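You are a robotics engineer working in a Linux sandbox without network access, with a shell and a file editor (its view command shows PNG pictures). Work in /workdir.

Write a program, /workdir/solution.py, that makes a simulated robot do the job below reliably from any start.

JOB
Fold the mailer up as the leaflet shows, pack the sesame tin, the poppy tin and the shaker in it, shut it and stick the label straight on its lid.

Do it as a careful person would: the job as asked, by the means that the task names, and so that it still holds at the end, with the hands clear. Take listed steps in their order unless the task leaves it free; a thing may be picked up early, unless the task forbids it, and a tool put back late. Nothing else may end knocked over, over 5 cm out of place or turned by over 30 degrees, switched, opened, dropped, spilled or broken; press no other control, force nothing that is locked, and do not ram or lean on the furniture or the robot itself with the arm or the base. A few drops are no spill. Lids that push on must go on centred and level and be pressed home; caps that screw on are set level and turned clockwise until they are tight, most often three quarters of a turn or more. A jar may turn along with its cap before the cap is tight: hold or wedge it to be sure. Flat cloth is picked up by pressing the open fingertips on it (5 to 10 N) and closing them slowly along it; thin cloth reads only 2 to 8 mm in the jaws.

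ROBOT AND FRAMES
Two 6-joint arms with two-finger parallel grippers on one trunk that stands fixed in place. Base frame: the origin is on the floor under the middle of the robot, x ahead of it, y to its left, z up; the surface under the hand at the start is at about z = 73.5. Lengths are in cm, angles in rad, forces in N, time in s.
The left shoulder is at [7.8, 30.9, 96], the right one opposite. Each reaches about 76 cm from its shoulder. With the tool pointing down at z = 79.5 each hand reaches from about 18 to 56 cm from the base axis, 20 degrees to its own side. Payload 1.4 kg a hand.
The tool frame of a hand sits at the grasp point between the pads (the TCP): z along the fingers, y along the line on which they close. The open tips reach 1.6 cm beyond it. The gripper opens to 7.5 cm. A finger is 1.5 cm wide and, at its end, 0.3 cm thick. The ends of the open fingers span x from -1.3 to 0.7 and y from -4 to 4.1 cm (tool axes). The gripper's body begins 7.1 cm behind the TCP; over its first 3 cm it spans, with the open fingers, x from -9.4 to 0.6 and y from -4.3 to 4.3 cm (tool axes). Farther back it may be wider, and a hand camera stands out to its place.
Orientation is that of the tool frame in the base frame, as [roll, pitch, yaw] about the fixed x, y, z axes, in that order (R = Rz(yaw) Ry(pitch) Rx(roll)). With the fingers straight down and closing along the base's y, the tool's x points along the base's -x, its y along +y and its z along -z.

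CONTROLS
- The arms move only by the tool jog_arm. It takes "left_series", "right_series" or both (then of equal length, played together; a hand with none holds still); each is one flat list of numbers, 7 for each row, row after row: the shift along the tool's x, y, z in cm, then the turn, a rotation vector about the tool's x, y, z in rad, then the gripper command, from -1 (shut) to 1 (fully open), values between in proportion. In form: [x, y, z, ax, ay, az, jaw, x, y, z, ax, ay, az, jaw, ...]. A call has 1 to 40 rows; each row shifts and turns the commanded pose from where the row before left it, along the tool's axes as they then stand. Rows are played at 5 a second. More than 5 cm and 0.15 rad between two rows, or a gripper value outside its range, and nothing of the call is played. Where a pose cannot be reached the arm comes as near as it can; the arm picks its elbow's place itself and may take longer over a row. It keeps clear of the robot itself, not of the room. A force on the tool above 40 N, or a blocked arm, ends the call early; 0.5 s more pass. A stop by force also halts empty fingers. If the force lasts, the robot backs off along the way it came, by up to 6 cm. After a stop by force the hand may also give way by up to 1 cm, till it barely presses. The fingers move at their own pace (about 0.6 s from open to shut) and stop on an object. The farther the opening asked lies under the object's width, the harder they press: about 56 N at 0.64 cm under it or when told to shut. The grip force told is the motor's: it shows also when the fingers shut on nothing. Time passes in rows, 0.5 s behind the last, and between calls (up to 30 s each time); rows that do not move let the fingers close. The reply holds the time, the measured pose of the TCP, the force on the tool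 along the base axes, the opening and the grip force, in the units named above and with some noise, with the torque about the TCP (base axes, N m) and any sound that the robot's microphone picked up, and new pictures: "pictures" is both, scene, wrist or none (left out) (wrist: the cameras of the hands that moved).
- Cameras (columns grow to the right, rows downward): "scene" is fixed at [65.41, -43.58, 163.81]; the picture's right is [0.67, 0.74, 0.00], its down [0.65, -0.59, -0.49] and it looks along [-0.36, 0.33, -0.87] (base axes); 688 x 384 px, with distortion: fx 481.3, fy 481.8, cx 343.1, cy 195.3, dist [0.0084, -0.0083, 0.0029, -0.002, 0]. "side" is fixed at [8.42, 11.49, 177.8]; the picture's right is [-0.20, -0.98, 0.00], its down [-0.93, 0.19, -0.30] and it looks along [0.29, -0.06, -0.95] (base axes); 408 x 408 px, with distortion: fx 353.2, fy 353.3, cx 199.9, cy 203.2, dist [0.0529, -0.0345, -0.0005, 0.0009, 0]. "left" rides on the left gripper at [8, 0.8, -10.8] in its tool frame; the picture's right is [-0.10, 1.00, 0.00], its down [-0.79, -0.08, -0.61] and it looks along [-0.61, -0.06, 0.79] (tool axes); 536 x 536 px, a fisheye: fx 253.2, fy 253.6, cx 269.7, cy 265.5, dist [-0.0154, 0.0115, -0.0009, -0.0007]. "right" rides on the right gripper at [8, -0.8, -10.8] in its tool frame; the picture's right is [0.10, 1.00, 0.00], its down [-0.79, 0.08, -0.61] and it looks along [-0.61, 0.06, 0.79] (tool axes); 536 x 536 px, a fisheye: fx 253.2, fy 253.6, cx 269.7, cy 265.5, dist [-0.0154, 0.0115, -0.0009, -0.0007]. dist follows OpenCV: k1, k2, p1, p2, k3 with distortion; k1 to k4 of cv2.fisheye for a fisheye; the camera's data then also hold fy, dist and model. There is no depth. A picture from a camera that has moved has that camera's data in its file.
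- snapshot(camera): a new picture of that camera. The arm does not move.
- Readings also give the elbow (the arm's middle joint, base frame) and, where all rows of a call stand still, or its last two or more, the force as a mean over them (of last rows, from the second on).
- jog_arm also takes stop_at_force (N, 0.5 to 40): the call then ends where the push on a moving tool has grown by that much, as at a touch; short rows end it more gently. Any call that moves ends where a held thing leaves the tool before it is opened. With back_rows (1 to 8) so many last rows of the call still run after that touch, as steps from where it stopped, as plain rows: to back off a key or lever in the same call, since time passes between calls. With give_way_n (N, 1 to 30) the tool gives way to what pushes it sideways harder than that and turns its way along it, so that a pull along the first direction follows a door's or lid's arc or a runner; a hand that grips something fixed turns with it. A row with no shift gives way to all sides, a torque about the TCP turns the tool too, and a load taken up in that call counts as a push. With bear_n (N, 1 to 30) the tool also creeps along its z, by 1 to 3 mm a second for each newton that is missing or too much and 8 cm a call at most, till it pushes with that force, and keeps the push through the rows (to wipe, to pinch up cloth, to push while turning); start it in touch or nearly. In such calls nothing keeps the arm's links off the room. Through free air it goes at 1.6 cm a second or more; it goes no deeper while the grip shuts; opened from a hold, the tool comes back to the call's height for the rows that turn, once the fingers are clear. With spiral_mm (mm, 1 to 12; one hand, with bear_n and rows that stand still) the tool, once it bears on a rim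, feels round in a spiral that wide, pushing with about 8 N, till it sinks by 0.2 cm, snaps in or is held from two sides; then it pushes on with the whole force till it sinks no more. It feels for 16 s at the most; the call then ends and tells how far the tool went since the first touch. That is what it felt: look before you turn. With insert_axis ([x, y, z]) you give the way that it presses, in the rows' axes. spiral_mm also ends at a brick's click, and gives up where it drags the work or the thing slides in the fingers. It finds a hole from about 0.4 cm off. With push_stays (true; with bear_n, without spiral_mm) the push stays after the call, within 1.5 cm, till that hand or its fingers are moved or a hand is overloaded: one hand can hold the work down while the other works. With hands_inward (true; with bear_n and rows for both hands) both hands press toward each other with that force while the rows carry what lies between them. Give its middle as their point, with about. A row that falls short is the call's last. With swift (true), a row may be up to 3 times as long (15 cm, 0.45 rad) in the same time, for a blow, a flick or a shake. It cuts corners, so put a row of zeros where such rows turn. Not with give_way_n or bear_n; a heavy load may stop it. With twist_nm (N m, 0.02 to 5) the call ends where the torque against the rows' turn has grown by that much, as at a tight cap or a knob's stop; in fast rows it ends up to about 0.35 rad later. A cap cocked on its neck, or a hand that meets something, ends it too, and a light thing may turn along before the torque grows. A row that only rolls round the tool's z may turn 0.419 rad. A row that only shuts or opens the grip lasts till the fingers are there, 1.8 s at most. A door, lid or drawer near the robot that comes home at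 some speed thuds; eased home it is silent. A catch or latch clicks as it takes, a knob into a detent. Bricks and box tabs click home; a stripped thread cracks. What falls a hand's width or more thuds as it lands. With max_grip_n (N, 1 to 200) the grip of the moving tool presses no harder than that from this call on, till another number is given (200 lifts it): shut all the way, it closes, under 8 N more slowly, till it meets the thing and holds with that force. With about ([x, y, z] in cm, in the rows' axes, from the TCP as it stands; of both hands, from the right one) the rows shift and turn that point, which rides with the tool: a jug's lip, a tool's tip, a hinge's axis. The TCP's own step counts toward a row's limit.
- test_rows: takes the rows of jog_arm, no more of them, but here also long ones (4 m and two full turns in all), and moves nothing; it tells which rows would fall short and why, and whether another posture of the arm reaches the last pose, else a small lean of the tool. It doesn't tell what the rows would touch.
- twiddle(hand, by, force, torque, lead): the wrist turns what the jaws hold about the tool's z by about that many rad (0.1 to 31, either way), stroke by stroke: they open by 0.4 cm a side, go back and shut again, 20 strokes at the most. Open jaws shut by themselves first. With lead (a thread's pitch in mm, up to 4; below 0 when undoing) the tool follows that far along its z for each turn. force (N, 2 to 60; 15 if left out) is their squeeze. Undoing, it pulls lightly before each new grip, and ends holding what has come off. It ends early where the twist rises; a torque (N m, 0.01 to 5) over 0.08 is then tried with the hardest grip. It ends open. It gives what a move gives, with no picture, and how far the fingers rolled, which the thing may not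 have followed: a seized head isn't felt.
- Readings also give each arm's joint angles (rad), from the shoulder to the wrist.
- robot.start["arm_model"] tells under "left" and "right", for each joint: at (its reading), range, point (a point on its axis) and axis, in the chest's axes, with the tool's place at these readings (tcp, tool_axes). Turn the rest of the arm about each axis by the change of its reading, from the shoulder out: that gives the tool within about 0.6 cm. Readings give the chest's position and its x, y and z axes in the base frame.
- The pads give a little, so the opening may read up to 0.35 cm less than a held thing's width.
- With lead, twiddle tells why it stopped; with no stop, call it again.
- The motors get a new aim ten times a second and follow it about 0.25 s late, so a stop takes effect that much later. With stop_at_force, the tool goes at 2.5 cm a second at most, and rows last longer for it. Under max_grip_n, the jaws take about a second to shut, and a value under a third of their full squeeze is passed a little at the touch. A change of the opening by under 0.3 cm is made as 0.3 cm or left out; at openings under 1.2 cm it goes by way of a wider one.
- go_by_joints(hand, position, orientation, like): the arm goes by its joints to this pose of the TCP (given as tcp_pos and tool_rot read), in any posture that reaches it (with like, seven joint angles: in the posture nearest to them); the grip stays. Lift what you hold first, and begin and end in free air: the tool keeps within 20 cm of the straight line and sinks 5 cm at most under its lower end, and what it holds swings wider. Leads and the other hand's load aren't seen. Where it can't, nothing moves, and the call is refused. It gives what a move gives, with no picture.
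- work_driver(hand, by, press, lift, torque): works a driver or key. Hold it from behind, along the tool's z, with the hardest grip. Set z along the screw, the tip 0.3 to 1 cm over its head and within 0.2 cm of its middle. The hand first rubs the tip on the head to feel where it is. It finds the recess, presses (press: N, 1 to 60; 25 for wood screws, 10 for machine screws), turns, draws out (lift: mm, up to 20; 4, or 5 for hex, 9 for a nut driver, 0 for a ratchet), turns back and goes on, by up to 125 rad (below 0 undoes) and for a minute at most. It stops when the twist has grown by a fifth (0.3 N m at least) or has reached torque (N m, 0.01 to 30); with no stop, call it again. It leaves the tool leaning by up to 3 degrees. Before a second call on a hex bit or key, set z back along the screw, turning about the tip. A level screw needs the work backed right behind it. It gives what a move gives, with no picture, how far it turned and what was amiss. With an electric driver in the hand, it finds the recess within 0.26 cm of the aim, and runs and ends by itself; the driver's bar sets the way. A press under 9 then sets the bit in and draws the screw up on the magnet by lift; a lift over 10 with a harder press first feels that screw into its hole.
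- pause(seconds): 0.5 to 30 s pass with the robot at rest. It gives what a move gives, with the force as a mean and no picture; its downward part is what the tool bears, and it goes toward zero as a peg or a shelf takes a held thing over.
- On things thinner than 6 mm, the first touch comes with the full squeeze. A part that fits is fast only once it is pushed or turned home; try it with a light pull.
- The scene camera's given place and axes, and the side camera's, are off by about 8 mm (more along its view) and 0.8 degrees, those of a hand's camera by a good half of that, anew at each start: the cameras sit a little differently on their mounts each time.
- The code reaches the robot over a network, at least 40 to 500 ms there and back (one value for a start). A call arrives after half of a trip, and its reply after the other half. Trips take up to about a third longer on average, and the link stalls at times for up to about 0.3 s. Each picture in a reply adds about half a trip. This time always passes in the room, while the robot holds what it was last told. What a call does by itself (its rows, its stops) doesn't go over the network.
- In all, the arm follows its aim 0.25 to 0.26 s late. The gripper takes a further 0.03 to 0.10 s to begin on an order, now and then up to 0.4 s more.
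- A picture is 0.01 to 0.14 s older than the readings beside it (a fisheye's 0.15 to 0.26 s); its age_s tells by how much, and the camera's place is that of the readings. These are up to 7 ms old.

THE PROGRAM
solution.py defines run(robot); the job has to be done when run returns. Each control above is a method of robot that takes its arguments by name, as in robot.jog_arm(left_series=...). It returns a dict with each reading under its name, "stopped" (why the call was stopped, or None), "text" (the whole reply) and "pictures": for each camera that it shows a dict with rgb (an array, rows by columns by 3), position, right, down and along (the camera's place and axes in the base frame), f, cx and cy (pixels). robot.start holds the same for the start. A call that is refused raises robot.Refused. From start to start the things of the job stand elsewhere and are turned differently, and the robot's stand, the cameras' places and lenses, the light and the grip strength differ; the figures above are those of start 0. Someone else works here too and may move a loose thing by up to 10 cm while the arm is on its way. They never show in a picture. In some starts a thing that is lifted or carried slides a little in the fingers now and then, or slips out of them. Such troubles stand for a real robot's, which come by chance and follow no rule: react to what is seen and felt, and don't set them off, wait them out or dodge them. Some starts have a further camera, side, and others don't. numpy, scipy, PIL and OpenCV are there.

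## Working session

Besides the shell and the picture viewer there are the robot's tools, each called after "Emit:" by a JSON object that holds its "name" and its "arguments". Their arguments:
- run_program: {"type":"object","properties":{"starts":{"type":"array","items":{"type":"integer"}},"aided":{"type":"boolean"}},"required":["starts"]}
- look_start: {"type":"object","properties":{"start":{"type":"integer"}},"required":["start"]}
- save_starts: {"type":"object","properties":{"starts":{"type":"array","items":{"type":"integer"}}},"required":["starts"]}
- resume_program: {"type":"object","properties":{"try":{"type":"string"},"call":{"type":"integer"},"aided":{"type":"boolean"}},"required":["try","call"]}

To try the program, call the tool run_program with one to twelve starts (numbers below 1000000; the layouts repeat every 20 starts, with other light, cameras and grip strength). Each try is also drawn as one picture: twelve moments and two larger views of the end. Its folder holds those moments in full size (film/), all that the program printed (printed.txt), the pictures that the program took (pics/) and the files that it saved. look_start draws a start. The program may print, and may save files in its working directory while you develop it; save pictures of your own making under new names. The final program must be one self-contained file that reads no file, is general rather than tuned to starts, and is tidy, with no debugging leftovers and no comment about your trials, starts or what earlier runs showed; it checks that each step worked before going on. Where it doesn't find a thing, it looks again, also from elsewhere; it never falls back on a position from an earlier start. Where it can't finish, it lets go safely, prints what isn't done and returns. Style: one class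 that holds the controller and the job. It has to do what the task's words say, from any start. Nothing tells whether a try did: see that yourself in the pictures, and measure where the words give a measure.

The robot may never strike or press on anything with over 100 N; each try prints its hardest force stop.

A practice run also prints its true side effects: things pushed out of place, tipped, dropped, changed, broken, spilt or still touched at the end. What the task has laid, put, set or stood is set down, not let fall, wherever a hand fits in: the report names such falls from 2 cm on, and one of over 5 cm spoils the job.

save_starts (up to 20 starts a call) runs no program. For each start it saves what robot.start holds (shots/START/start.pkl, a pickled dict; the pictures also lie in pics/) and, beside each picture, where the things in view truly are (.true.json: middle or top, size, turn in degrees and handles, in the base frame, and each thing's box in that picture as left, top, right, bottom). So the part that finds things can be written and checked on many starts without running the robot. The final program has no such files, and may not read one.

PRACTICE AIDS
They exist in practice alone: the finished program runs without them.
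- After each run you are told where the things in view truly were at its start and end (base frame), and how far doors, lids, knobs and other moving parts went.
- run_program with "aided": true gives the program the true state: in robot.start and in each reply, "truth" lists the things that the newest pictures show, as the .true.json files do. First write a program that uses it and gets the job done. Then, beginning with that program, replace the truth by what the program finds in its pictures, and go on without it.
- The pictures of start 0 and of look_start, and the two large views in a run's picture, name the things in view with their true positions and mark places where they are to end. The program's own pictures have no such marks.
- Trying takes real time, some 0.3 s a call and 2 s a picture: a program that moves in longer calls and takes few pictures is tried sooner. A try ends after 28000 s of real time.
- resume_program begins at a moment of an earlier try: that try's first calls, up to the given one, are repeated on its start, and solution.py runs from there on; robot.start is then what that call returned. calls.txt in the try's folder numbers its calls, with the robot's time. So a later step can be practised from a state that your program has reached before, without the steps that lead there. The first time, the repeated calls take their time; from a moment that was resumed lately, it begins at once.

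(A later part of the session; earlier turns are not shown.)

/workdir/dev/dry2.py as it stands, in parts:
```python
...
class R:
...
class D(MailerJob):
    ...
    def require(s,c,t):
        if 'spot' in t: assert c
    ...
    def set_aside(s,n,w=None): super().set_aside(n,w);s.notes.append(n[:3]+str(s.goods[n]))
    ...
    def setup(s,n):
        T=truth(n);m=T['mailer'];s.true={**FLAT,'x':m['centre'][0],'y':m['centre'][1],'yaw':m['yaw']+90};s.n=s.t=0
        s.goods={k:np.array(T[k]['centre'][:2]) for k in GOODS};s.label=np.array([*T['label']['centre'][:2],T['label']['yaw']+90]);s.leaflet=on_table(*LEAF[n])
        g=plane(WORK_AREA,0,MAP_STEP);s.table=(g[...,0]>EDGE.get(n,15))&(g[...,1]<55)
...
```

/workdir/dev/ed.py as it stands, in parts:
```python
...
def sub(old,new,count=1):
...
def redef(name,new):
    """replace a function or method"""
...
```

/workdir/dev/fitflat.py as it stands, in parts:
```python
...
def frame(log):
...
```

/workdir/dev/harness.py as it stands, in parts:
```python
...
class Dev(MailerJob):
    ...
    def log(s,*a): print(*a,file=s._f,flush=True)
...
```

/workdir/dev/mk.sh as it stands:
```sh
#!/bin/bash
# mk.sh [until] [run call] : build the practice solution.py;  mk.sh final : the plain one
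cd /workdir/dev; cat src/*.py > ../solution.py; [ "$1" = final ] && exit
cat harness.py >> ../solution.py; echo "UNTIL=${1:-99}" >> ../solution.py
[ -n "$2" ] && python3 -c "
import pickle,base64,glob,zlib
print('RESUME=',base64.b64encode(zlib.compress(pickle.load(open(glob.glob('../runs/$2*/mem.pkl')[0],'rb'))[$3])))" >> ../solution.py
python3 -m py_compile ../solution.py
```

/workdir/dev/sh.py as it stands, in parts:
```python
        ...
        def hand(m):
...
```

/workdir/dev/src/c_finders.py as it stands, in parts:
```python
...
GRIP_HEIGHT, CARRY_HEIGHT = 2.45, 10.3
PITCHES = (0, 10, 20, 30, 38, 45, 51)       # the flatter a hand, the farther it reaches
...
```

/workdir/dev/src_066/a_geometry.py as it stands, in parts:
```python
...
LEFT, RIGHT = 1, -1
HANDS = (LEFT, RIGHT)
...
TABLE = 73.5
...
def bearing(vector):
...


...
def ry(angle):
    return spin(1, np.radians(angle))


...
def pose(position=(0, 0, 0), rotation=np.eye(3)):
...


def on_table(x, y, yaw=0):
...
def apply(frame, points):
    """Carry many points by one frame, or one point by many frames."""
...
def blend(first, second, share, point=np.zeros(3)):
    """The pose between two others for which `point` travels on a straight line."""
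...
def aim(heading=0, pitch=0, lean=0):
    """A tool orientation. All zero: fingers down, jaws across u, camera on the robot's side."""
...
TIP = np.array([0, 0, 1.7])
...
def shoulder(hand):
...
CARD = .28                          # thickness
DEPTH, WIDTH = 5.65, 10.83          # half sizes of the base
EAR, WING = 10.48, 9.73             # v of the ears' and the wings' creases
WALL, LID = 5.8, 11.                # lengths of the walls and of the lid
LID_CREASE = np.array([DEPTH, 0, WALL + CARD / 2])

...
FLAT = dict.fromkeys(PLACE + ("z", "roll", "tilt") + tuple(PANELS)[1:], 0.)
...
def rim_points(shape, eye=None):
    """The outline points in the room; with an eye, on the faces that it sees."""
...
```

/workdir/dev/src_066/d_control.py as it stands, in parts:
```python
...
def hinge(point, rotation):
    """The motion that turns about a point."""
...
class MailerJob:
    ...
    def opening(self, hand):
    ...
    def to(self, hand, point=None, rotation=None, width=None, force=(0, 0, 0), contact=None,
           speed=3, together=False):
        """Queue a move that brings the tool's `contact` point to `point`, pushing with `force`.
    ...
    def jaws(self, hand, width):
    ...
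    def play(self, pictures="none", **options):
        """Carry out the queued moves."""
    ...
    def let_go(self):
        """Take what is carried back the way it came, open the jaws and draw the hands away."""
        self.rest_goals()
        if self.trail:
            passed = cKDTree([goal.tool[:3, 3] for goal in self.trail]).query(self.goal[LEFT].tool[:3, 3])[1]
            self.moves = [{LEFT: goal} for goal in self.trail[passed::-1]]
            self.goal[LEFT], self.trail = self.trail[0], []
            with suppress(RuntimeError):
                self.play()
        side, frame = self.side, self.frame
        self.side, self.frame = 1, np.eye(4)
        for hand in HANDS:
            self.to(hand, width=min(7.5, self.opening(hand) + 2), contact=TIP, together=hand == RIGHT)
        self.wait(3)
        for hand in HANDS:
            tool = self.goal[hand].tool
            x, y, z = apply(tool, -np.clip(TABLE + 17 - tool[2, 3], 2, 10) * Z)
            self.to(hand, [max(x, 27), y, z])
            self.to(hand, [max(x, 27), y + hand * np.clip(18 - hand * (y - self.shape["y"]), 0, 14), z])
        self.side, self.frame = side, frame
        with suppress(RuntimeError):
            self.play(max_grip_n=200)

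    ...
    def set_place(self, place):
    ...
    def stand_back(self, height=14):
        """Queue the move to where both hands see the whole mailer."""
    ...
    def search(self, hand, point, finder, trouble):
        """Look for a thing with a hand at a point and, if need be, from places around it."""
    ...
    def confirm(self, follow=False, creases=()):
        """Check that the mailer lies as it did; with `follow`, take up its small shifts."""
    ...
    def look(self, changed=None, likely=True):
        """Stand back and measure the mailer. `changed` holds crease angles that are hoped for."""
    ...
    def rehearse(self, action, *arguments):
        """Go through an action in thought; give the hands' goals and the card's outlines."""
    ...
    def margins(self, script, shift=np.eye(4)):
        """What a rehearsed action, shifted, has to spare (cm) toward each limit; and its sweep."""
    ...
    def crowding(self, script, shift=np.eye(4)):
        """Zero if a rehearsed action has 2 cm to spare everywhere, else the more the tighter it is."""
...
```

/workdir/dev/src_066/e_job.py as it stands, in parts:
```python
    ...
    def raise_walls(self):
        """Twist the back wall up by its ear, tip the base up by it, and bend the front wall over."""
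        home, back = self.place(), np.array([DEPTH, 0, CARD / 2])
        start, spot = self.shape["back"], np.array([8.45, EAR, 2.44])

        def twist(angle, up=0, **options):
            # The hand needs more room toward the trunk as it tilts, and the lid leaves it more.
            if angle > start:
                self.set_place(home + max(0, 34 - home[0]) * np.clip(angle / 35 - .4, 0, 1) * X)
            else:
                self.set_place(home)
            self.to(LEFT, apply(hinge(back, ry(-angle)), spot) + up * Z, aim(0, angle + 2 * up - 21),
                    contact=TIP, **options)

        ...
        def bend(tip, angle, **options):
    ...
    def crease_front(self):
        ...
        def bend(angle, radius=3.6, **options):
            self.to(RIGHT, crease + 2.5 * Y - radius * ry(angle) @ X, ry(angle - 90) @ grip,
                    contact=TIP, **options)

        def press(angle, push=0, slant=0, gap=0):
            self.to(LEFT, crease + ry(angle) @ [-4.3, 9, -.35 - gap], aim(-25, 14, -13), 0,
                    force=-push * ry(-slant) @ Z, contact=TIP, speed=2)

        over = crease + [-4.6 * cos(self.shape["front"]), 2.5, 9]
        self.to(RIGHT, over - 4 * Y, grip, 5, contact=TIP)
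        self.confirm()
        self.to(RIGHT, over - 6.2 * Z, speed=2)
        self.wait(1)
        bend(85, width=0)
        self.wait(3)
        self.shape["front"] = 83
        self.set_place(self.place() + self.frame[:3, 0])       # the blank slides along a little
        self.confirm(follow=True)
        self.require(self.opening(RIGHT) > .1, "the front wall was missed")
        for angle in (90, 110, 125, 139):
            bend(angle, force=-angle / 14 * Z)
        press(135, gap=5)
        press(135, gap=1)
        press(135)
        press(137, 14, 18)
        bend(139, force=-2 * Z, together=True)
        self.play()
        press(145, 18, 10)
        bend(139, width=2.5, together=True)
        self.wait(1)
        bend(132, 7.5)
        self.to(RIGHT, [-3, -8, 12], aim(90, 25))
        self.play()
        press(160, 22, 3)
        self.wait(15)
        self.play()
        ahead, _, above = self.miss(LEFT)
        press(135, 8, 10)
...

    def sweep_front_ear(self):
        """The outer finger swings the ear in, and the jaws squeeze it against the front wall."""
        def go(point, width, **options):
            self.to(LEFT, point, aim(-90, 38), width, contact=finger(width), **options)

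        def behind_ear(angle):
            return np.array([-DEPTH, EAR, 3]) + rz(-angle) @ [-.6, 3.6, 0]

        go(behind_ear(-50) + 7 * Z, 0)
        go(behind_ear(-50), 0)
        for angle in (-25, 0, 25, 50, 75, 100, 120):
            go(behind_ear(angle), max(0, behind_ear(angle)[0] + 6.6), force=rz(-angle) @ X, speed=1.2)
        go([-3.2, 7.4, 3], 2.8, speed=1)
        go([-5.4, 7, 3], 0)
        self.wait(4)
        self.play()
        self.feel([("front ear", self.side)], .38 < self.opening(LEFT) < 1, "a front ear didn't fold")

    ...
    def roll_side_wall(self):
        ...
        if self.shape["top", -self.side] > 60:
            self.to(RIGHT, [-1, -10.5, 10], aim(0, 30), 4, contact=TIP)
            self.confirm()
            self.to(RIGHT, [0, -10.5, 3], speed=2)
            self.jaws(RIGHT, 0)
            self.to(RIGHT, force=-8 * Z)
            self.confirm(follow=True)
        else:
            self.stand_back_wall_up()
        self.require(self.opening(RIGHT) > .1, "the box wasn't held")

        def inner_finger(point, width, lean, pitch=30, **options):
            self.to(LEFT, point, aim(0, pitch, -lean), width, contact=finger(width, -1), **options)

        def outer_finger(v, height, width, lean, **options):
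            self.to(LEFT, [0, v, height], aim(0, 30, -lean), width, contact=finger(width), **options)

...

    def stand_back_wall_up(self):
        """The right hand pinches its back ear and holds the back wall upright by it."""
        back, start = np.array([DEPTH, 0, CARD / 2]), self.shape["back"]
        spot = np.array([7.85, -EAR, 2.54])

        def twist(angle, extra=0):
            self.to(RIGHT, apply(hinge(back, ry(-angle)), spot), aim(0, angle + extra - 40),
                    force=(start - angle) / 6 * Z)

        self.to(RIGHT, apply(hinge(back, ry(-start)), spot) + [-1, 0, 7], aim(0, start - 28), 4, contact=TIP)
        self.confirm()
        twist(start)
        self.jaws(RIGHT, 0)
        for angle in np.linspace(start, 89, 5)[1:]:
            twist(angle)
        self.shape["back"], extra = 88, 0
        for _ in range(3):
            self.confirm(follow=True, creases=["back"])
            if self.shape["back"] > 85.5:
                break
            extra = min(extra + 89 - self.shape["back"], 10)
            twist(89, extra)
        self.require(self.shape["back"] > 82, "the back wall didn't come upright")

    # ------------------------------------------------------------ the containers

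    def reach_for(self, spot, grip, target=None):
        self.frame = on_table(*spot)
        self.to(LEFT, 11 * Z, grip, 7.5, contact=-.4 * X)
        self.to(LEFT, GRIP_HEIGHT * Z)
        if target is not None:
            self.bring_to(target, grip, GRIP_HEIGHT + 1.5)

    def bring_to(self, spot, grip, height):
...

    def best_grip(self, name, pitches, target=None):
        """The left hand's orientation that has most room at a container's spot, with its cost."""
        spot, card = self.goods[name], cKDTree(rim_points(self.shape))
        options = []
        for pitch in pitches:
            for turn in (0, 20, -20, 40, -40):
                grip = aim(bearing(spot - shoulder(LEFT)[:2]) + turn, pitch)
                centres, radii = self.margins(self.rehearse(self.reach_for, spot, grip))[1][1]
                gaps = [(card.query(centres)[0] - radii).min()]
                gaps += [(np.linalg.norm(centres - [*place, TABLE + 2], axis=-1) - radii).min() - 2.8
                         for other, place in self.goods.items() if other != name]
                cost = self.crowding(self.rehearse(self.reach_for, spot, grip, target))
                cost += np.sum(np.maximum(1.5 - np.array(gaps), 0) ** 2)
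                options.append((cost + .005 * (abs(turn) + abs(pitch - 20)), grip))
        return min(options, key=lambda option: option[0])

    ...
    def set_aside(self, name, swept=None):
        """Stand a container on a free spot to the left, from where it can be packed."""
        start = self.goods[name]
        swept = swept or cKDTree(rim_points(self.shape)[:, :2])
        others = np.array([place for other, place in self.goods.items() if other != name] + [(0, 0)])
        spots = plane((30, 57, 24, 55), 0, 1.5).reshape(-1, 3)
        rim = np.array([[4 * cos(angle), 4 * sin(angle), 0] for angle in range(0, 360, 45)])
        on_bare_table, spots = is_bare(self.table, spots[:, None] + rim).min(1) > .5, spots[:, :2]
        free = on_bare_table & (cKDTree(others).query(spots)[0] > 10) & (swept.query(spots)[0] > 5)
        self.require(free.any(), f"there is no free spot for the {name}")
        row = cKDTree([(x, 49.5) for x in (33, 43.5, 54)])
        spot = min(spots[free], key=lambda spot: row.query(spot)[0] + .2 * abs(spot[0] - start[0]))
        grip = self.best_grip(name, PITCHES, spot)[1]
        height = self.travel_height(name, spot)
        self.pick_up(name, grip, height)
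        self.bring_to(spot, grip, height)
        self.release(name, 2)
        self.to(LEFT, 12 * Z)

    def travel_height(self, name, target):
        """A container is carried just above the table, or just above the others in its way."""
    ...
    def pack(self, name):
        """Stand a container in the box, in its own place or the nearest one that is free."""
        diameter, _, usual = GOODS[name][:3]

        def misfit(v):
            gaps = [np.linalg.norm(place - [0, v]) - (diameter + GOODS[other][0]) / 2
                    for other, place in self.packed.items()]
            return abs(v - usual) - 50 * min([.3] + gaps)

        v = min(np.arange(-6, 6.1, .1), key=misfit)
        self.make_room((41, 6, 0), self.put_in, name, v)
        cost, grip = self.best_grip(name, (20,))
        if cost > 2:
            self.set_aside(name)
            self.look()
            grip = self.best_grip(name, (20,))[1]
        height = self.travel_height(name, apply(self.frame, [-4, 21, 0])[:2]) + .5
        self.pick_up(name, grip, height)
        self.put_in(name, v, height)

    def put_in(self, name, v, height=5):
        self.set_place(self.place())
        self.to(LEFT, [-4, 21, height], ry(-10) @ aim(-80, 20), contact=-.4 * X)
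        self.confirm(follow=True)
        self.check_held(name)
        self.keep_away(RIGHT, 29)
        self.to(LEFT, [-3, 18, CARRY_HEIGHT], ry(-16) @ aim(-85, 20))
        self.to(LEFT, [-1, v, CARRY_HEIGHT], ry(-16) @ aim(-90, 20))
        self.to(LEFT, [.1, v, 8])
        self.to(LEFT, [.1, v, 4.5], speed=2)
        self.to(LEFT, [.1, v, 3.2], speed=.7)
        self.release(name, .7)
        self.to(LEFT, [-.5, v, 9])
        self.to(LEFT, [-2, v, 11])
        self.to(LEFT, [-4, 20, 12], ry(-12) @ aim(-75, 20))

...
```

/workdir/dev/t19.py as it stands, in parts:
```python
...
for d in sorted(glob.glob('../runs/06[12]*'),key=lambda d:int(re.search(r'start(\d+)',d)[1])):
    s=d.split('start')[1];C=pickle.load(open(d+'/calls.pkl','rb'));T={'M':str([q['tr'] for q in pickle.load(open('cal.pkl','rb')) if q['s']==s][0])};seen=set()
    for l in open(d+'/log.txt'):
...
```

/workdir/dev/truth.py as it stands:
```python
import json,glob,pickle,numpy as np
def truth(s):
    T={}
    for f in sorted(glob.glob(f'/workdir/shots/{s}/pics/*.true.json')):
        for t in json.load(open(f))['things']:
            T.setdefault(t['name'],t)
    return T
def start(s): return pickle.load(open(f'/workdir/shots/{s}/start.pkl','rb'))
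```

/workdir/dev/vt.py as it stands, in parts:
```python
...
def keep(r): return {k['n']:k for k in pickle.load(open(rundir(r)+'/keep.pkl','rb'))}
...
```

```bash
cd /workdir/dev; cat > t22.py <<'E'
import glob,re
for d in sorted(glob.glob('../runs/06[57]_start*')):
    M=None;on=False;o=[];FW=0
    for l in open(d+'/log.txt'):
        if l.startswith('== 5'): on=True
        if l.startswith('== 6') or (on and 'FAIL' in l): break
        if l[0].isdigit():
            m=re.search(r' M=\(([^)]*)\)',l);P=M
            if m: M=eval(m[1])
            m=re.search(r' FW=(\d+)',l)
            if m: FW=m[1]
            if on and (l.split()[1]=='crease_front' or (l.split()[1]=='confirm' and 'w 0.2' in l)):
                e=re.findall(r' e (\[[^]]*\])',l)
                o.append(f"d({M[0]-P[0]:.1f},{M[1]-P[1]:.1f},{M[2]-P[2]:.0f}) {FW} "+(re.sub(r'\s+',' ',' '.join(e[:2 if len(o)==1 else 1])).replace('0.','.').replace('[ ','[') if len(o) in(1,3) else ''))
    print(d[8:].replace('_start',':'),*o,sep='|')
E
python3 t22.py; S=330 C=4 python3 -W ignore vt.py 067:43 53r 54r 54l 54s 067:44 47r 48r 48l 48s 2>&1 | tail -1; ./sh.py 067:44 5-5 | cut -c1-100
```

```text
065:21|d(0.4,0.7,0) 81 |d(0.7,-0.3,0) 139 [.4 -.3 . ] [.1 . .1]|d(0.1,0.0,-1) 146 |d(0.0,0.0,0) 154 [.4 -.3 .2]|d(0.0,0.0,0) 89 
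065:32|d(0.6,0.9,1) 79 |d(0.4,0.2,0) 139 [-.3 -. -. ] [.1 .2 .2]|d(0.7,0.1,-2) 145 |d(0.0,0.0,0) 152 [.1 .1 .3]|d(0.4,-0.2,-1) 88 
065:35|d(0.4,-0.1,0) 139 |d(0.0,0.0,-1) 146 [-.1 -. .1] [.1 .1 -.3]|d(0.0,0.0,0) 153 |d(0.2,0.0,-1) 89 [.2 -. .3]
065:38|d(0.3,0.2,0) 140 |d(0.0,0.0,0) 146 [-.2 .1 -. ] [.1 . -. ]|d(0.0,0.0,0) 154 |d(0.3,0.0,0) 90 [.2 .2 .2]
065:39|d(1.5,-0.1,0) 138 |d(0.0,0.0,0) 145 [.4 -.2 -. ] [.2 -.1 . ]|d(0.0,0.0,0) 153 |d(0.2,0.0,0) 89 [-.1 -.3 .4]
065:40|d(0.6,0.8,1) 80 |d(0.3,0.2,-2) 139 [-. -.1 -.2] [.2 .3 .2]|d(0.3,-0.1,0) 146 |d(0.0,0.0,0) 153 [-. -.2 .2]|d(0.0,0.0,0) 89 
065:43|d(1.5,0.3,1) 84 |d(3.7,1.6,-6) 139 [-3.5 .3 2.5] [8.5 5.2 3.9]
065:44|d(0.8,0.8,0) 79 |d(0.5,0.0,1) 139 [-.2 .1 .2] [.4 .4 -. ]|d(1.8,-0.2,-4) 142 |d(0.0,0.0,0) 145 [. .2 -.1]|d(0.8,0.0,-3) 85 
065:45|d(0.5,0.7,1) 80 |d(0.8,0.1,0) 140 [.3 -. . ] [-.2 -.1 -.1]|d(0.0,0.0,0) 146 |d(0.0,0.0,0) 156 [.2 -.2 .2]|d(0.0,0.0,0) 90 
065:47
065:51|d(0.6,0.6,0) 81 |d(1.6,-0.3,0) 138 [1.1 -.2 -.1] [.5 -.1 -.2]|d(0.2,0.0,0) 144 |d(0.0,0.0,0) 151 [1. -.2 .4]|d(0.1,0.0,-1) 88 
065:53|d(0.4,0.5,0) 81 |d(1.8,-0.7,0) 138 [1.1 .1 . ] [.5 -.3 -.5]|d(0.3,0.1,0) 144 |d(0.0,0.0,0) 151 [.8 . .4]|d(0.5,-0.2,-1) 88 
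067:35|d(0.6,0.7,0) 79 |d(0.5,0.4,0) 138 [-.2 .1 . ] [.5 .5 .2]|d(0.0,0.0,0) 144 |d(0.0,0.0,0) 152 [-.9 .1 .3]|d(0.4,-0.1,-1) 88 
067:43|d(1.4,0.2,1) 82 |d(2.9,-0.7,0) 136 [1.8 .2 -.6] [1. -.3 -.6]|d(3.1,-0.4,-15) 81 |d(0.0,0.0,0) 78 [-.5 1.9 -1.4]|d(0.0,0.0,0) 67 
067:44|d(0.4,0.8,1) 80 |d(1.3,-0.1,0) 138 [.6 .1 .2] [.6 .3 .2]|d(0.0,0.0,0) 145 |d(0.0,0.0,0) 153 [.3 .1 .4]|d(0.2,0.0,-1) 89 
067:47|d(0.7,1.0,0) 80 |d(0.5,0.2,-1) 139 [.2 .1 -.3] [.3 .2 .3]|d(1.0,-0.1,0) 144 |d(0.0,0.0,0) 150 [.5 .3 .1]|d(0.5,-0.1,-2) 88 
067:54|d(0.7,0.3,0) 83 |d(1.1,-0.1,0) 139 [.6 .2 .2] [.7 .1 .3]|d(0.0,0.0,0) 145 |d(0.0,0.0,0) 154 [.4 . .4]|d(0.0,0.0,0) 89 
067:56|d(0.1,0.6,0) 81 |d(1.0,0.1,1) 138 [.2 .1 . ] [.2 .2 .1]|d(0.0,0.0,0) 145 |d(0.0,0.0,0) 152 [-.1 -. .4]|d(0.1,0.0,-1) 88 
067:57|d(0.3,0.4,0) 81 |d(1.0,-0.3,-1) 140 [.5 .1 .1] [.2 . .1]|d(0.0,0.0,0) 146 |d(0.0,0.0,0) 153 [.2 .1 .4]|d(0.0,0.0,0) 89 
067:62|d(0.4,0.6,0) 80 |d(0.6,0.3,0) 139 [-. .1 . ] [.6 .6 .5]|d(0.0,0.0,0) 146 |d(0.0,0.0,0) 156 [-.3 . .2]|d(0.0,0.0,0) 90 
067:66|d(0.9,0.6,1) 80 |d(0.9,-0.2,1) 139 [.2 .3 -. ] [.2 . .3]|d(0.0,0.0,0) 146 |d(0.0,0.0,0) 155 [-. .2 .3]|d(0.0,0.0,0) 90 
067:68|d(0.1,0.7,0) 80 |d(1.2,-0.2,0) 139 [.4 .1 . ] [. -.1 -.2]|d(0.2,0.0,0) 145 |d(0.0,0.0,0) 152 [.2 . .4]|d(0.0,0.0,0) 88 
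067:69|d(0.8,0.7,0) 79 |d(0.5,0.1,0) 139 [-.1 .1 . ] [.5 .2 .5]|d(0.3,-0.1,-1) 145 |d(0.0,0.0,0) 152 [-. -. .4]|d(0.0,0.0,0) 89 
067:70|d(0.8,0.4,0) 139 |d(0.0,0.0,0) 146 [-. -.2 -.1] [.1 -. -.1]|d(0.0,0.0,0) 154 |d(0.2,0.0,-1) 89 [.5 -.1 . ]
#### 067_start44
== 5 crease the front wall call 44 t 205 444 | P[34 3 -12]
45 confirm | S324 .89 [0 -.1 .2]
46 act M=(34.6,3.2,-12,0) | S447 .97 [.1 -.1 .5] | P[34.7 3.1 -11.5]
47 confirm BW=41 LBE=89 | S332 .94 [.1 0 .5]
48 confirm re[.2 .9 1.1]w0.2 FW=80 M=(35,4,-11,4) | S287 .85 [.5 .1 0]
49 crease_front le[.6 .1 .2]w0.0 re[.6 .3 .2]w0.2 FW=138 LFE=-5 M=(36.3,3.9,-11,0) RFE=-5
50 crease_front le[.6 .1 0]w0.0 FW=145 LFE=-18 RFE=-18
51 crease_front FW=153 LFE=-42 RFE=-42
52 crease_front FW=89 LFE=-20 M=(36.5,3.9,-12,0) RFE=-20
53 act | S482 .97 [.1 0 .5] LFE=-18~1/-20 RFE=-17~2/-20
```

```bash
cd /workdir/dev; cat > t22.py <<'E'
from vt import *
for d in sorted(glob.glob('../runs/06[57]_start*')):
    r=d[8:11]+':'+d.split('start')[1];K=keep(r);ks=[k for k in K.values() if k.get('spread')=={'back':8}]
    if not ks: continue
    n=ks[0]['n'];P=[k for k in K.values() if k['n']<n and 'back' in k.get('spread',{}) and len(k['spread'])>2]
    print(r,*['%.0f/%.0f/%.0f'%(k['fit']['back'],k['fit']['lid'],k['fit']['tilt']) for k in P],'true',P[-1]['tr']['BW'],P[-1]['tr'].get('L'))
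E
python3 -W ignore t22.py; N=14 ./sh.py 067:44 13-13 | sed 's/ [ps][a-z]*=([^)]*)//g' | cut -c1-200
```

```text
065:21 46/-3/1 42/-2/0 42/-2/-0 42/-2/0 42/-2/1 42/-2/0 42/-2/0 true 42 2
065:32 44/1/0 41/4/-1 38/3/-1 39/4/-1 39/3/1 39/3/-0 true 42 0
065:35 44/0/-1 41/3/-1 39/3/-0 39/4/2 39/4/2 39/4/1 true 42 0
065:38 46/-3/1 43/-1/-1 37/-1/0 39/0/0 39/0/1 40/0/1 40/-0/1 true 41 0
065:39 44/1/0 42/1/-0 41/2/-0 40/3/-0 40/3/0 41/3/0 40/2/1 40/2/0 39/2/1 39/2/0 true 42 0
065:40 46/-2/0 44/-1/-0 39/-2/0 41/-2/-1 42/-3/0 43/-3/-2 41/-0/1 true 42 0
065:43 44/-0/-0 44/-0/1 29/-4/22 30/-4/22 44/2/1 43/-0/1 41/-2/1 43/1/1 46/1/0 45/-0/1 40/-1/1 41/-0/1 42/-1/1 42/-1/0 true 42 -1
065:44 45/1/1 40/1/0 38/1/1 39/1/0 41/-1/0 41/-0/1 41/0/0 40/1/0 true 42 1
065:45 45/0/1 42/2/0 36/2/0 39/3/0 39/2/0 40/2/-0 39/3/0 true 41 -1
065:51 44/0/1 43/-0/1 41/1/1 41/0/1 42/0/1 43/-1/0 42/-0/1 42/1/0 true 42 0
065:53 45/0/1 43/1/0 41/0/1 41/0/-0 42/-0/-0 42/-0/0 42/-0/0 42/0/-0 true 42 -1
067:35 39/1/0 36/3/-1 35/4/-0 34/5/-0 34/5/1 34/5/1 34/5/1 true 38 0
067:43 45/-1/0 43/-0/2 41/-2/1 41/-3/1 43/-2/1 41/-2/1 39/0/2 40/1/1 41/1/1 42/-1/0 43/-2/-1 true 42 -1
067:44 45/-0/1 40/0/0 40/1/1 42/-0/1 42/-1/2 42/-1/1 41/1/0 true 42 1
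067:47 45/-0/2 42/1/2 39/2/2 40/1/2 40/2/2 41/1/1 true 42 0
067:54 45/0/-0 43/2/-1 39/0/-0 41/0/-0 40/1/1 41/0/0 41/0/0 true 42 0
067:56 45/-1/1 42/1/1 40/2/1 41/1/0 41/2/1 41/1/0 41/1/-0 true 42 0
067:57 45/0/-0 42/-1/-0 41/0/0 41/1/1 40/2/2 40/2/1 41/2/0 true 42 0
067:62 43/3/1 39/3/-1 39/4/-1 39/4/0 40/3/1 39/4/-0 38/5/1 true 42 -1
067:66 46/-3/1 44/-1/1 40/-2/-0 41/-2/0 41/-2/1 42/-2/0 41/-1/0 true 42 0
067:68 40/3/0 39/2/1 38/4/1 37/4/1 38/3/1 38/4/1 37/4/1 true 40 0
067:69 46/-1/0 43/0/0 43/2/0 42/1/0 42/0/1 42/1/1 42/1/0 true 43 0
067:70 44/2/1 42/3/0 38/3/0 38/4/0 38/3/1 38/4/0 38/4/0 true 42 -1
#### 067_start44
== 13 crease the lid call 117 t 566 1168 | P[41.6 11.9 .4]
118 confirm | S355 .94 [.2 0 .5]
119 hold_front rw0.2 M=(41.7,12,1,0)
120 confirm rw0.2 | S307 .95 [.1 0 -.2]
121 sweep_wing le[.1 1 -.3]w0.5 LLW=172
122 confirm le[0 .7 -.4]w0.4 M=(41.6,11.6,2,0) | S260 .93 [.1 -.3 -.3] L=2~0/1
123 sweep_wing re[.4 -1.6 0]w0.4 RLW=172
FAIL crease the lid a wing didn't fold
124 let_go LLW=103 M=(42.3,11.5,1,0) RLW=94
125 act | S447 .95 [.1 .1 .2] L=-1~1/1? RLW=58~2/94 TF=17~2/0? | P[42.4 11.6 1.2]
126 confirm | S338 .91 [.1 0 -.1]
127 hold_front rw0.2
128 confirm rw0.2 | S311 .89 [.1 -.1 -.2]
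129 sweep_wing le[-.1 .7 -.1]w0.5 LLW=172
```

```bash
cd /workdir/dev; cat > t22.py <<'E'
from vt import *
for d in sorted(glob.glob('../runs/06[57]_start*')):
    C=pickle.load(open(d+'/calls.pkl','rb'));o={}
    for l in open(d+'/log.txt'):
        w=l.split()
        if l[0].isdigit() and w[1] in('hold_front','sweep_wing','sweep_front_ear'):
            o.setdefault(w[1],[]).extend(round(c[4]*100) for c in C[int(w[0])-1].values() if c[4]<2)
    h=o.pop('hold_front',[0])
    print(d[8:].replace('_start',':'),min(h),max(h),*o.values())
E
python3 -W ignore t22.py
```

```text
065:21 22 22 [62, 62, 67] [50, 56]
065:32 20 22 [57, 57, 70] [52, 48]
065:35 19 22 [58, 58, 72] [48, 24, 53, 22, 50, 22, 50, 22, 53, 22]
065:38 20 20 [58, 54, 68] [48, 48]
065:39 20 22 [59, 59, 71] [46, 42]
065:40 19 22 [61, 61, 69] [45, 48]
065:43 21 109 [61, 59, 63] [44, 46]
065:44 20 22 [60, 60, 68] [49, 21, 60, 54]
065:45 19 22 [59, 59, 68] [49, 57]
065:47 0 0
065:51 22 22 [62, 62, 67] [50, 45]
065:53 22 22 [61, 61, 67] [48, 45]
067:35 22 22 [58, 58, 70]
067:43 21 21 [57, 57, 63]
067:44 20 22 [58, 58, 69] [46, 36, 51, 47]
067:47 21 23 [63, 63, 59] [44, 47]
067:54 20 22 [57, 57, 65] [41, 41]
067:56 19 22 [61, 61, 67] [51, 56]
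067:57 22 22 [55, 55, 70] [51, 46]
067:62 22 22 [62, 62, 70]
067:66 20 23 [57, 57, 70] [47, 45]
067:68 22 22 [61, 61, 67]
067:69 22 25 [59, 59, 67] [53, 45]
067:70 19 22 [57, 57, 68]
```

```bash
cd /workdir/dev; cat > p.py <<'E'
from ed import *
sub('.38 < self.opening(LEFT) < 1,','.3 < self.opening(LEFT) < 1,',2)
redef('stand_back_wall_up','''    def stand_back_wall_up(self):
        """The right hand pinches its back ear and holds the back wall almost upright by it.

        Any farther, and the lid's wing is in the side flap's way; much less, and the ear is.
        """
        # The lid's long edges show the slope better than the wall's own.
        slack = np.clip(self.shape["lid"], -5, 5)
        start, spot = self.shape["back"] + slack, np.array([7.85, -EAR, 2.54])
        self.shape.update(back=start, lid=self.shape["lid"] - slack)

        def on_ear(angle):
            return apply(hinge(BACK_CREASE, ry(-angle)), spot)

        def twist(angle, extra=0):
            self.to(RIGHT, on_ear(angle), aim(0, angle + extra - 40), force=(start - angle) / 6 * Z)

        self.to(RIGHT, on_ear(start) + [-1, 0, 7], aim(0, start - 28), 4, contact=TIP)
        self.confirm()
        twist(start)
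        self.jaws(RIGHT, 0)
        for angle in np.linspace(start, 88.5, 5)[1:]:
            twist(angle)
        self.shape["back"], extra = 88, 0
        for _ in range(3):
            self.confirm(follow=True, creases=["back"])
            if self.shape["back"] > 85.5:
                break
            extra = min(extra + 88 - self.shape["back"], 10)
            twist(88.5, extra)
        self.require(self.shape["back"] > 82, "the back wall didn't come upright")
''')
sub('''LID_CREASE = np.array([DEPTH, 0, WALL + CARD / 2])''','''BACK_CREASE = np.array([DEPTH, 0, CARD / 2])
LID_CREASE = BACK_CREASE + WALL * Z''')
sub('''        home, back = self.place(), np.array([DEPTH, 0, CARD / 2])
        start, spot = self.shape["back"], np.array([8.45, EAR, 2.44])
''','''        home, start, spot = self.place(), self.shape["back"], np.array([8.45, EAR, 2.44])
''')
sub('hinge(back, ry(','hinge(BACK_CREASE, ry(',4)
sub('''        self.shape["front"] = 83
        self.set_place(self.place() + self.frame[:3, 0])       # the blank slides along a little
        self.confirm(follow=True)
        self.require(self.opening(RIGHT) > .1, "the front wall was missed")
        for angle in (90, 110, 125, 139):
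            bend(angle, force=-angle / 14 * Z)
        press(135, gap=5)
        press(135, gap=1)
        press(135)
        press(137, 14, 18)
        bend(139, force=-2 * Z, together=True)
        self.play()
        press(145, 18, 10)
        bend(139, width=2.5, together=True)
''','''        follow(83)
        self.require(self.opening(RIGHT) > .1, "the front wall was missed")
        for angle in (90, 110, 125, 139):
            bend(angle, force=-angle / 14 * Z)
        follow(138)
        press(135, gap=5)
        press(135, gap=1)
        press(135)
        press(137, 14, 18)
        self.to(RIGHT, force=-2 * Z, together=True)
        self.play()
        press(145, 18, 10)
        self.to(RIGHT, width=2.5, together=True)
''')
sub('''        over = crease + [-4.6''','''        def follow(angle):
            # The blank slides along a little with the hand.
            self.shape["front"] = angle
            self.set_place(self.place() + self.frame[:3, 0])
            self.confirm(follow=True)

        over = crease + [-4.6''')
redef('reach_for','''    def reach_for(self, spot, grip, onward=None):
        self.frame = on_table(*spot)
        self.to(LEFT, 11 * Z, grip, 7.5, contact=-.4 * X)
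        self.to(LEFT, GRIP_HEIGHT * Z)
        if onward:
            self.to(LEFT, (GRIP_HEIGHT + 2) * Z)
            onward(grip)
''')
redef('best_grip','''    def best_grip(self, name, pitches, onward=None):
        """The left hand's orientation that has most room at a container and onward, with its cost."""
        spot, card = self.goods[name], cKDTree(rim_points(self.shape))
        options = []
        for pitch in pitches:
            for turn in (0, 20, -20, 40, -40) + (-60, -80, -100, -120) * int(spot[0] < 34):
                grip = aim(bearing(spot - shoulder(LEFT)[:2]) + turn, pitch)
                centres, radii = self.margins(self.rehearse(self.reach_for, spot, grip))[1][1]
                gaps = [(card.query(centres)[0] - radii).min()]
                gaps += [(np.linalg.norm(centres - [*place, TABLE + 2], axis=-1) - radii).min() - 2.8
                         for other, place in self.goods.items() if other != name]
                cost = self.crowding(self.rehearse(self.reach_for, spot, grip, onward))
                cost += np.sum(np.maximum(1.5 - np.array(gaps), 0) ** 2)
                options.append((cost + .005 * (abs(turn) + abs(pitch - 20)), grip))
        return min(options, key=lambda option: option[0])
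''')
sub('''        grip = self.best_grip(name, PITCHES, spot)[1]
        height = self.travel_height(name, spot)
''','''        height = self.travel_height(name, spot)
        grip = self.best_grip(name, PITCHES, lambda grip: self.bring_to(spot, grip, height))[1]
''')
sub('''        cost, grip = self.best_grip(name, (20,))
        if cost > 2:
            self.set_aside(name)
            self.look()
            grip = self.best_grip(name, (20,))[1]
''','''        choose = partial(self.best_grip, name, (20,), lambda grip: self.bring_to_box(GRIP_HEIGHT + 2))
        cost, grip = choose()
        if cost > 2:
            self.set_aside(name)
            self.look()
            grip = choose()[1]
''')
sub('''    def put_in(self, name, v, height=5):
        self.set_place(self.place())
        self.to(LEFT, [-4, 21, height], ry(-10) @ aim(-80, 20), contact=-.4 * X)
''','''    def bring_to_box(self, height):
        self.set_place(self.place())
        self.to(LEFT, [-4, 21, height], ry(-10) @ aim(-80, 20), contact=-.4 * X)

    def put_in(self, name, v, height=5):
        self.bring_to_box(height)
''')
sub('''            self.to(hand, [max(x, 27), y + hand * np.clip(18 - hand * (y - self.shape["y"]), 0, 14), z])''',
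'''            self.to(hand, [max(x, 30), y + hand * np.clip(18 - hand * (y - self.shape["y"]), 0, 14), z],
                    blend(tool, pose(rotation=aim(0, 10)), .4)[:3, :3])''')
E
python3 p.py; grep -n "def blend" -A8 src/a_geometry.py; grep -n "def pose" -A6 src/a_geometry.py; cat dry2.py | head -70
```

```text
83:def blend(first, second, share, point=np.zeros(3)):
84-    """The pose between two others for which `point` travels on a straight line."""
85-    turn = rotvec(first[:3, :3].T @ second[:3, :3])
86-    rotation = first[:3, :3] @ Rotation.from_rotvec(share * turn).as_matrix()
87-    place = (1 - share) * apply(first, point) + share * apply(second, point)
88-    return pose(place - rotation @ point, rotation)
89-
90-
91-def aim(heading=0, pitch=0, lean=0):
64:def pose(position=(0, 0, 0), rotation=np.eye(3)):
65-    matrix = np.zeros(np.shape(position)[:-1] + (4, 4))
66-    matrix[..., :3, :3], matrix[..., :3, 3], matrix[..., 3, 3] = rotation, position, 1
67-    return matrix
68-
69-
70-def on_table(x, y, yaw=0):
"""dry run of the planner and all steps with a perfect robot and perfect eyes: dry2.py starts..."""
import sys,os,glob,time
exec(''.join(open(f).read() for f in sorted(glob.glob('/workdir/dev/src/*.py'))))
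from truth import start,truth
np.set_printoptions(precision=1,suppress=True,linewidth=220)
LEAF={0:(62.5,-6,-2),1:(58.5,-7,3),2:(73,0,0),3:(67,3,0),4:(58.5,10,7),5:(64.5,-5.7,2),6:(60,-7,0),7:(63,-17,0),8:(66,0,-3),9:(61,-12,0),10:(63,-9,-2),11:(61,4,0),12:(65,-5,2),13:(60.5,4,0),14:(59.5,-7,-7),15:(69.5,8,0),16:(66.5,-12,0),17:(73,10,0),18:(67.5,-18,-2),19:(65,-1,0)}
EDGE={2:25,17:24,10:19,19:19,8:19,3:19,5:19,12:19,15:19}
class R:
    def __init__(s,n): s.start=start(n);s.r={**s.start,'text':'click','stopped':None}
class D(MailerJob):
    def send(s,series,**k):
        s.reply=s.robot.r;s.n+=1;s.t+=.7+.2*len(next(iter(series.values())))
    def true_pose(s,h): return s.reached[h].tool if hasattr(s,'reached') else super().true_pose(h)
    def take_rows(s,stride=1):
        rows=super().take_rows(stride)
        if s.rehearsal is None and rows: s.rows+=[{**s.reached,**r} for r in rows];s.card.append(rim_points(s.shape))
        return rows
    def measure2(s): pass
    def photograph(s): s.play();s.views={1:0,-1:0}
    def holds(s,c): return True
    def require(s,c,t):
        if 'spot' in t: assert c
    def find_goods(s,v,n): return n
    def find_feeder(s,v): return True
    def measure(s,spread,guesses=({},)): return SimpleNamespace(shape={**s.shape,**guesses[0]},points=999,share=1)
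    def label_is_on(s): return True
    def trim_command(s): pass
    def set_aside(s,n,w=None): super().set_aside(n,w);s.notes.append(n[:3]+str(s.goods[n]))
    def carry(s,p):
        super().carry(p)
        if s.rehearsal is None: s.notes.append('->'+str(p[-1]))
    def search_blank(s,v): return s.true
    def fit_loosely(s,v,sh): return None
    def setup(s,n):
        T=truth(n);m=T['mailer'];s.true={**FLAT,'x':m['centre'][0],'y':m['centre'][1],'yaw':m['yaw']+90};s.n=s.t=0
        s.goods={k:np.array(T[k]['centre'][:2]) for k in GOODS};s.label=np.array([*T['label']['centre'][:2],T['label']['yaw']+90]);s.leaflet=on_table(*LEAF[n])
        g=plane(WORK_AREA,0,MAP_STEP);s.table=(g[...,0]>EDGE.get(n,15))&(g[...,1]<55)
    def survey(s):
        s.photograph=lambda:(s.play(),setattr(s,'views',{h:SimpleNamespace() for h in HANDS}))
        try: super().survey()
        except Exception: pass
        s.shape=s.true;s.set_place(s.place())
def one(n,verbose):
    d=D(R(n));d.setup(n);t0=time.time();out=[]
    for what,step in d.steps():
        d.rows=[];d.card=[];d.notes=[];step();d.play()
        if not d.rows: continue
        sp,B=d.margins(SimpleNamespace(rows=d.rows,card=[rim_points(d.shape)] if 'find' in what else d.card))
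        hh=(np.linalg.norm(B[1][0][:,:,None]-B[2][0][:,None],axis=-1)-B[1][1][:,None]-B[2][1]).min()
        w=[f'{k}:{v:.1f}' for k,v in zip('lJ lT rJ rT cF cL lF lL rF rL HH'.split(),[*sp,hh]) if v<LIM]
        if w or verbose: out.append(' '.join([what.replace(' the ',' ').replace(' a ',' '),*(d.notes if verbose else []),*w]))
    print(n,f'calls {d.n} t {d.t:.0f} cpu {time.time()-t0:.0f}',('\n  ' if verbose else ' | ').join(['']+out),flush=True)
LIM=float(os.environ.get('LIM',1))
if __name__=='__main__':
    from multiprocessing import Pool
    A=[int(x) for x in sys.argv[1:]] or range(20);Pool(2).starmap(one,[(n,len(A)<3) for n in A],1)
```

```bash
cd /workdir/dev; cat > t23.py <<'E'
from dry2 import *
def two(a):
    n,pos=a
    d=D(R(n));d.setup(n);d.rows=[];d.card=[];d.notes=[]
    d.shape={**FLAT,'front':89,'back':89,**{(k,s):v for s in HANDS for k,v in(('front ear',90),('back ear',90),('outer',90),('top',84),('inner',96))}};d.set_place((41,6,0))
    d.goods={'sesame tin':np.array(pos,float),'shaker':np.array([43.5,49.5]) if abs(pos[0]-43.5)>7 or pos[1]<42 else np.array([33,49.5])}
    d.stand_back();d.play();d.rows=[];t=time.time()
    d.pack('sesame tin');d.play()
    sp,B=d.margins(SimpleNamespace(rows=d.rows,card=d.card))
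    g=[r[1].tool for r in d.rows if r[1].width<4][0]
    print(pos,sp[:2],*d.notes,'heading',round(bearing(-g[:3,0])),round(time.time()-t,1))
from multiprocessing import Pool
Pool(2).map(two,[(3,p) for p in((23.9,47.5),(23,49.5),(26,42.5),(26,56),(28,48),(33,39.5),(33,49.5),(64,49.5),(61,56),(54,59),(61,42),(54,49.5),(43,40),(37.5,49))],1)
E
OMP_NUM_THREADS=1 python3 t23.py
```

```text
(23, 49.5) [7.3 0.8] ses[33.  49.5] heading 89 1.9
(26, 42.5) [3.1 3.3] heading -68 0.6
(28, 48) [3.3 3.8] heading -61 0.8
(33, 49.5) [8.5 2.6] heading 36 0.7
(61, 56) [ 2.8 12.5] ses[54.  49.5] heading 25 1.5
(61, 42) [ 4.2 12.5] ses[54.  49.5] heading 12 1.4
(43, 40) [ 9.6 10.2] heading 15 0.7
(23.9, 47.5) [6.8 1.6] ses[33.  49.5] heading 84 2.1
(26, 56) [3.5 2.4] heading -48 0.8
(33, 39.5) [8.  2.3] heading 19 0.8
(64, 49.5) [ 2.4 12.5] ses[54.  49.5] heading 19 1.6
(54, 59) [ 4.3 12.5] ses[54.  49.5] heading 31 1.5
(54, 49.5) [ 4.3 13.3] heading 22 0.7
(37.5, 49) [10.1  6.5] heading 11 0.6
```

```bash
cd /workdir/dev; ./mk.sh; OMP_NUM_THREADS=1 LIM=0.3 python3 dry2.py 2 3 11 19 | cut -c1-200
```

```text
2 calls 149 t 600 cpu 26  | find things cF:-0.4 | clear table cF:-0.4 | fold left back ear cF:-0.4 | crease front wall HH:-0.5
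3 calls 148 t 590 cpu 28  | crease front wall HH:-0.5
19 calls 151 t 611 cpu 34  | find things cL:-0.6 | clear table cL:-0.6 | fold left back ear cL:-0.6 | crease front wall HH:-0.5 | stick label on rF:0.1
11 calls 158 t 630 cpu 39  | crease front wall HH:-0.5
```

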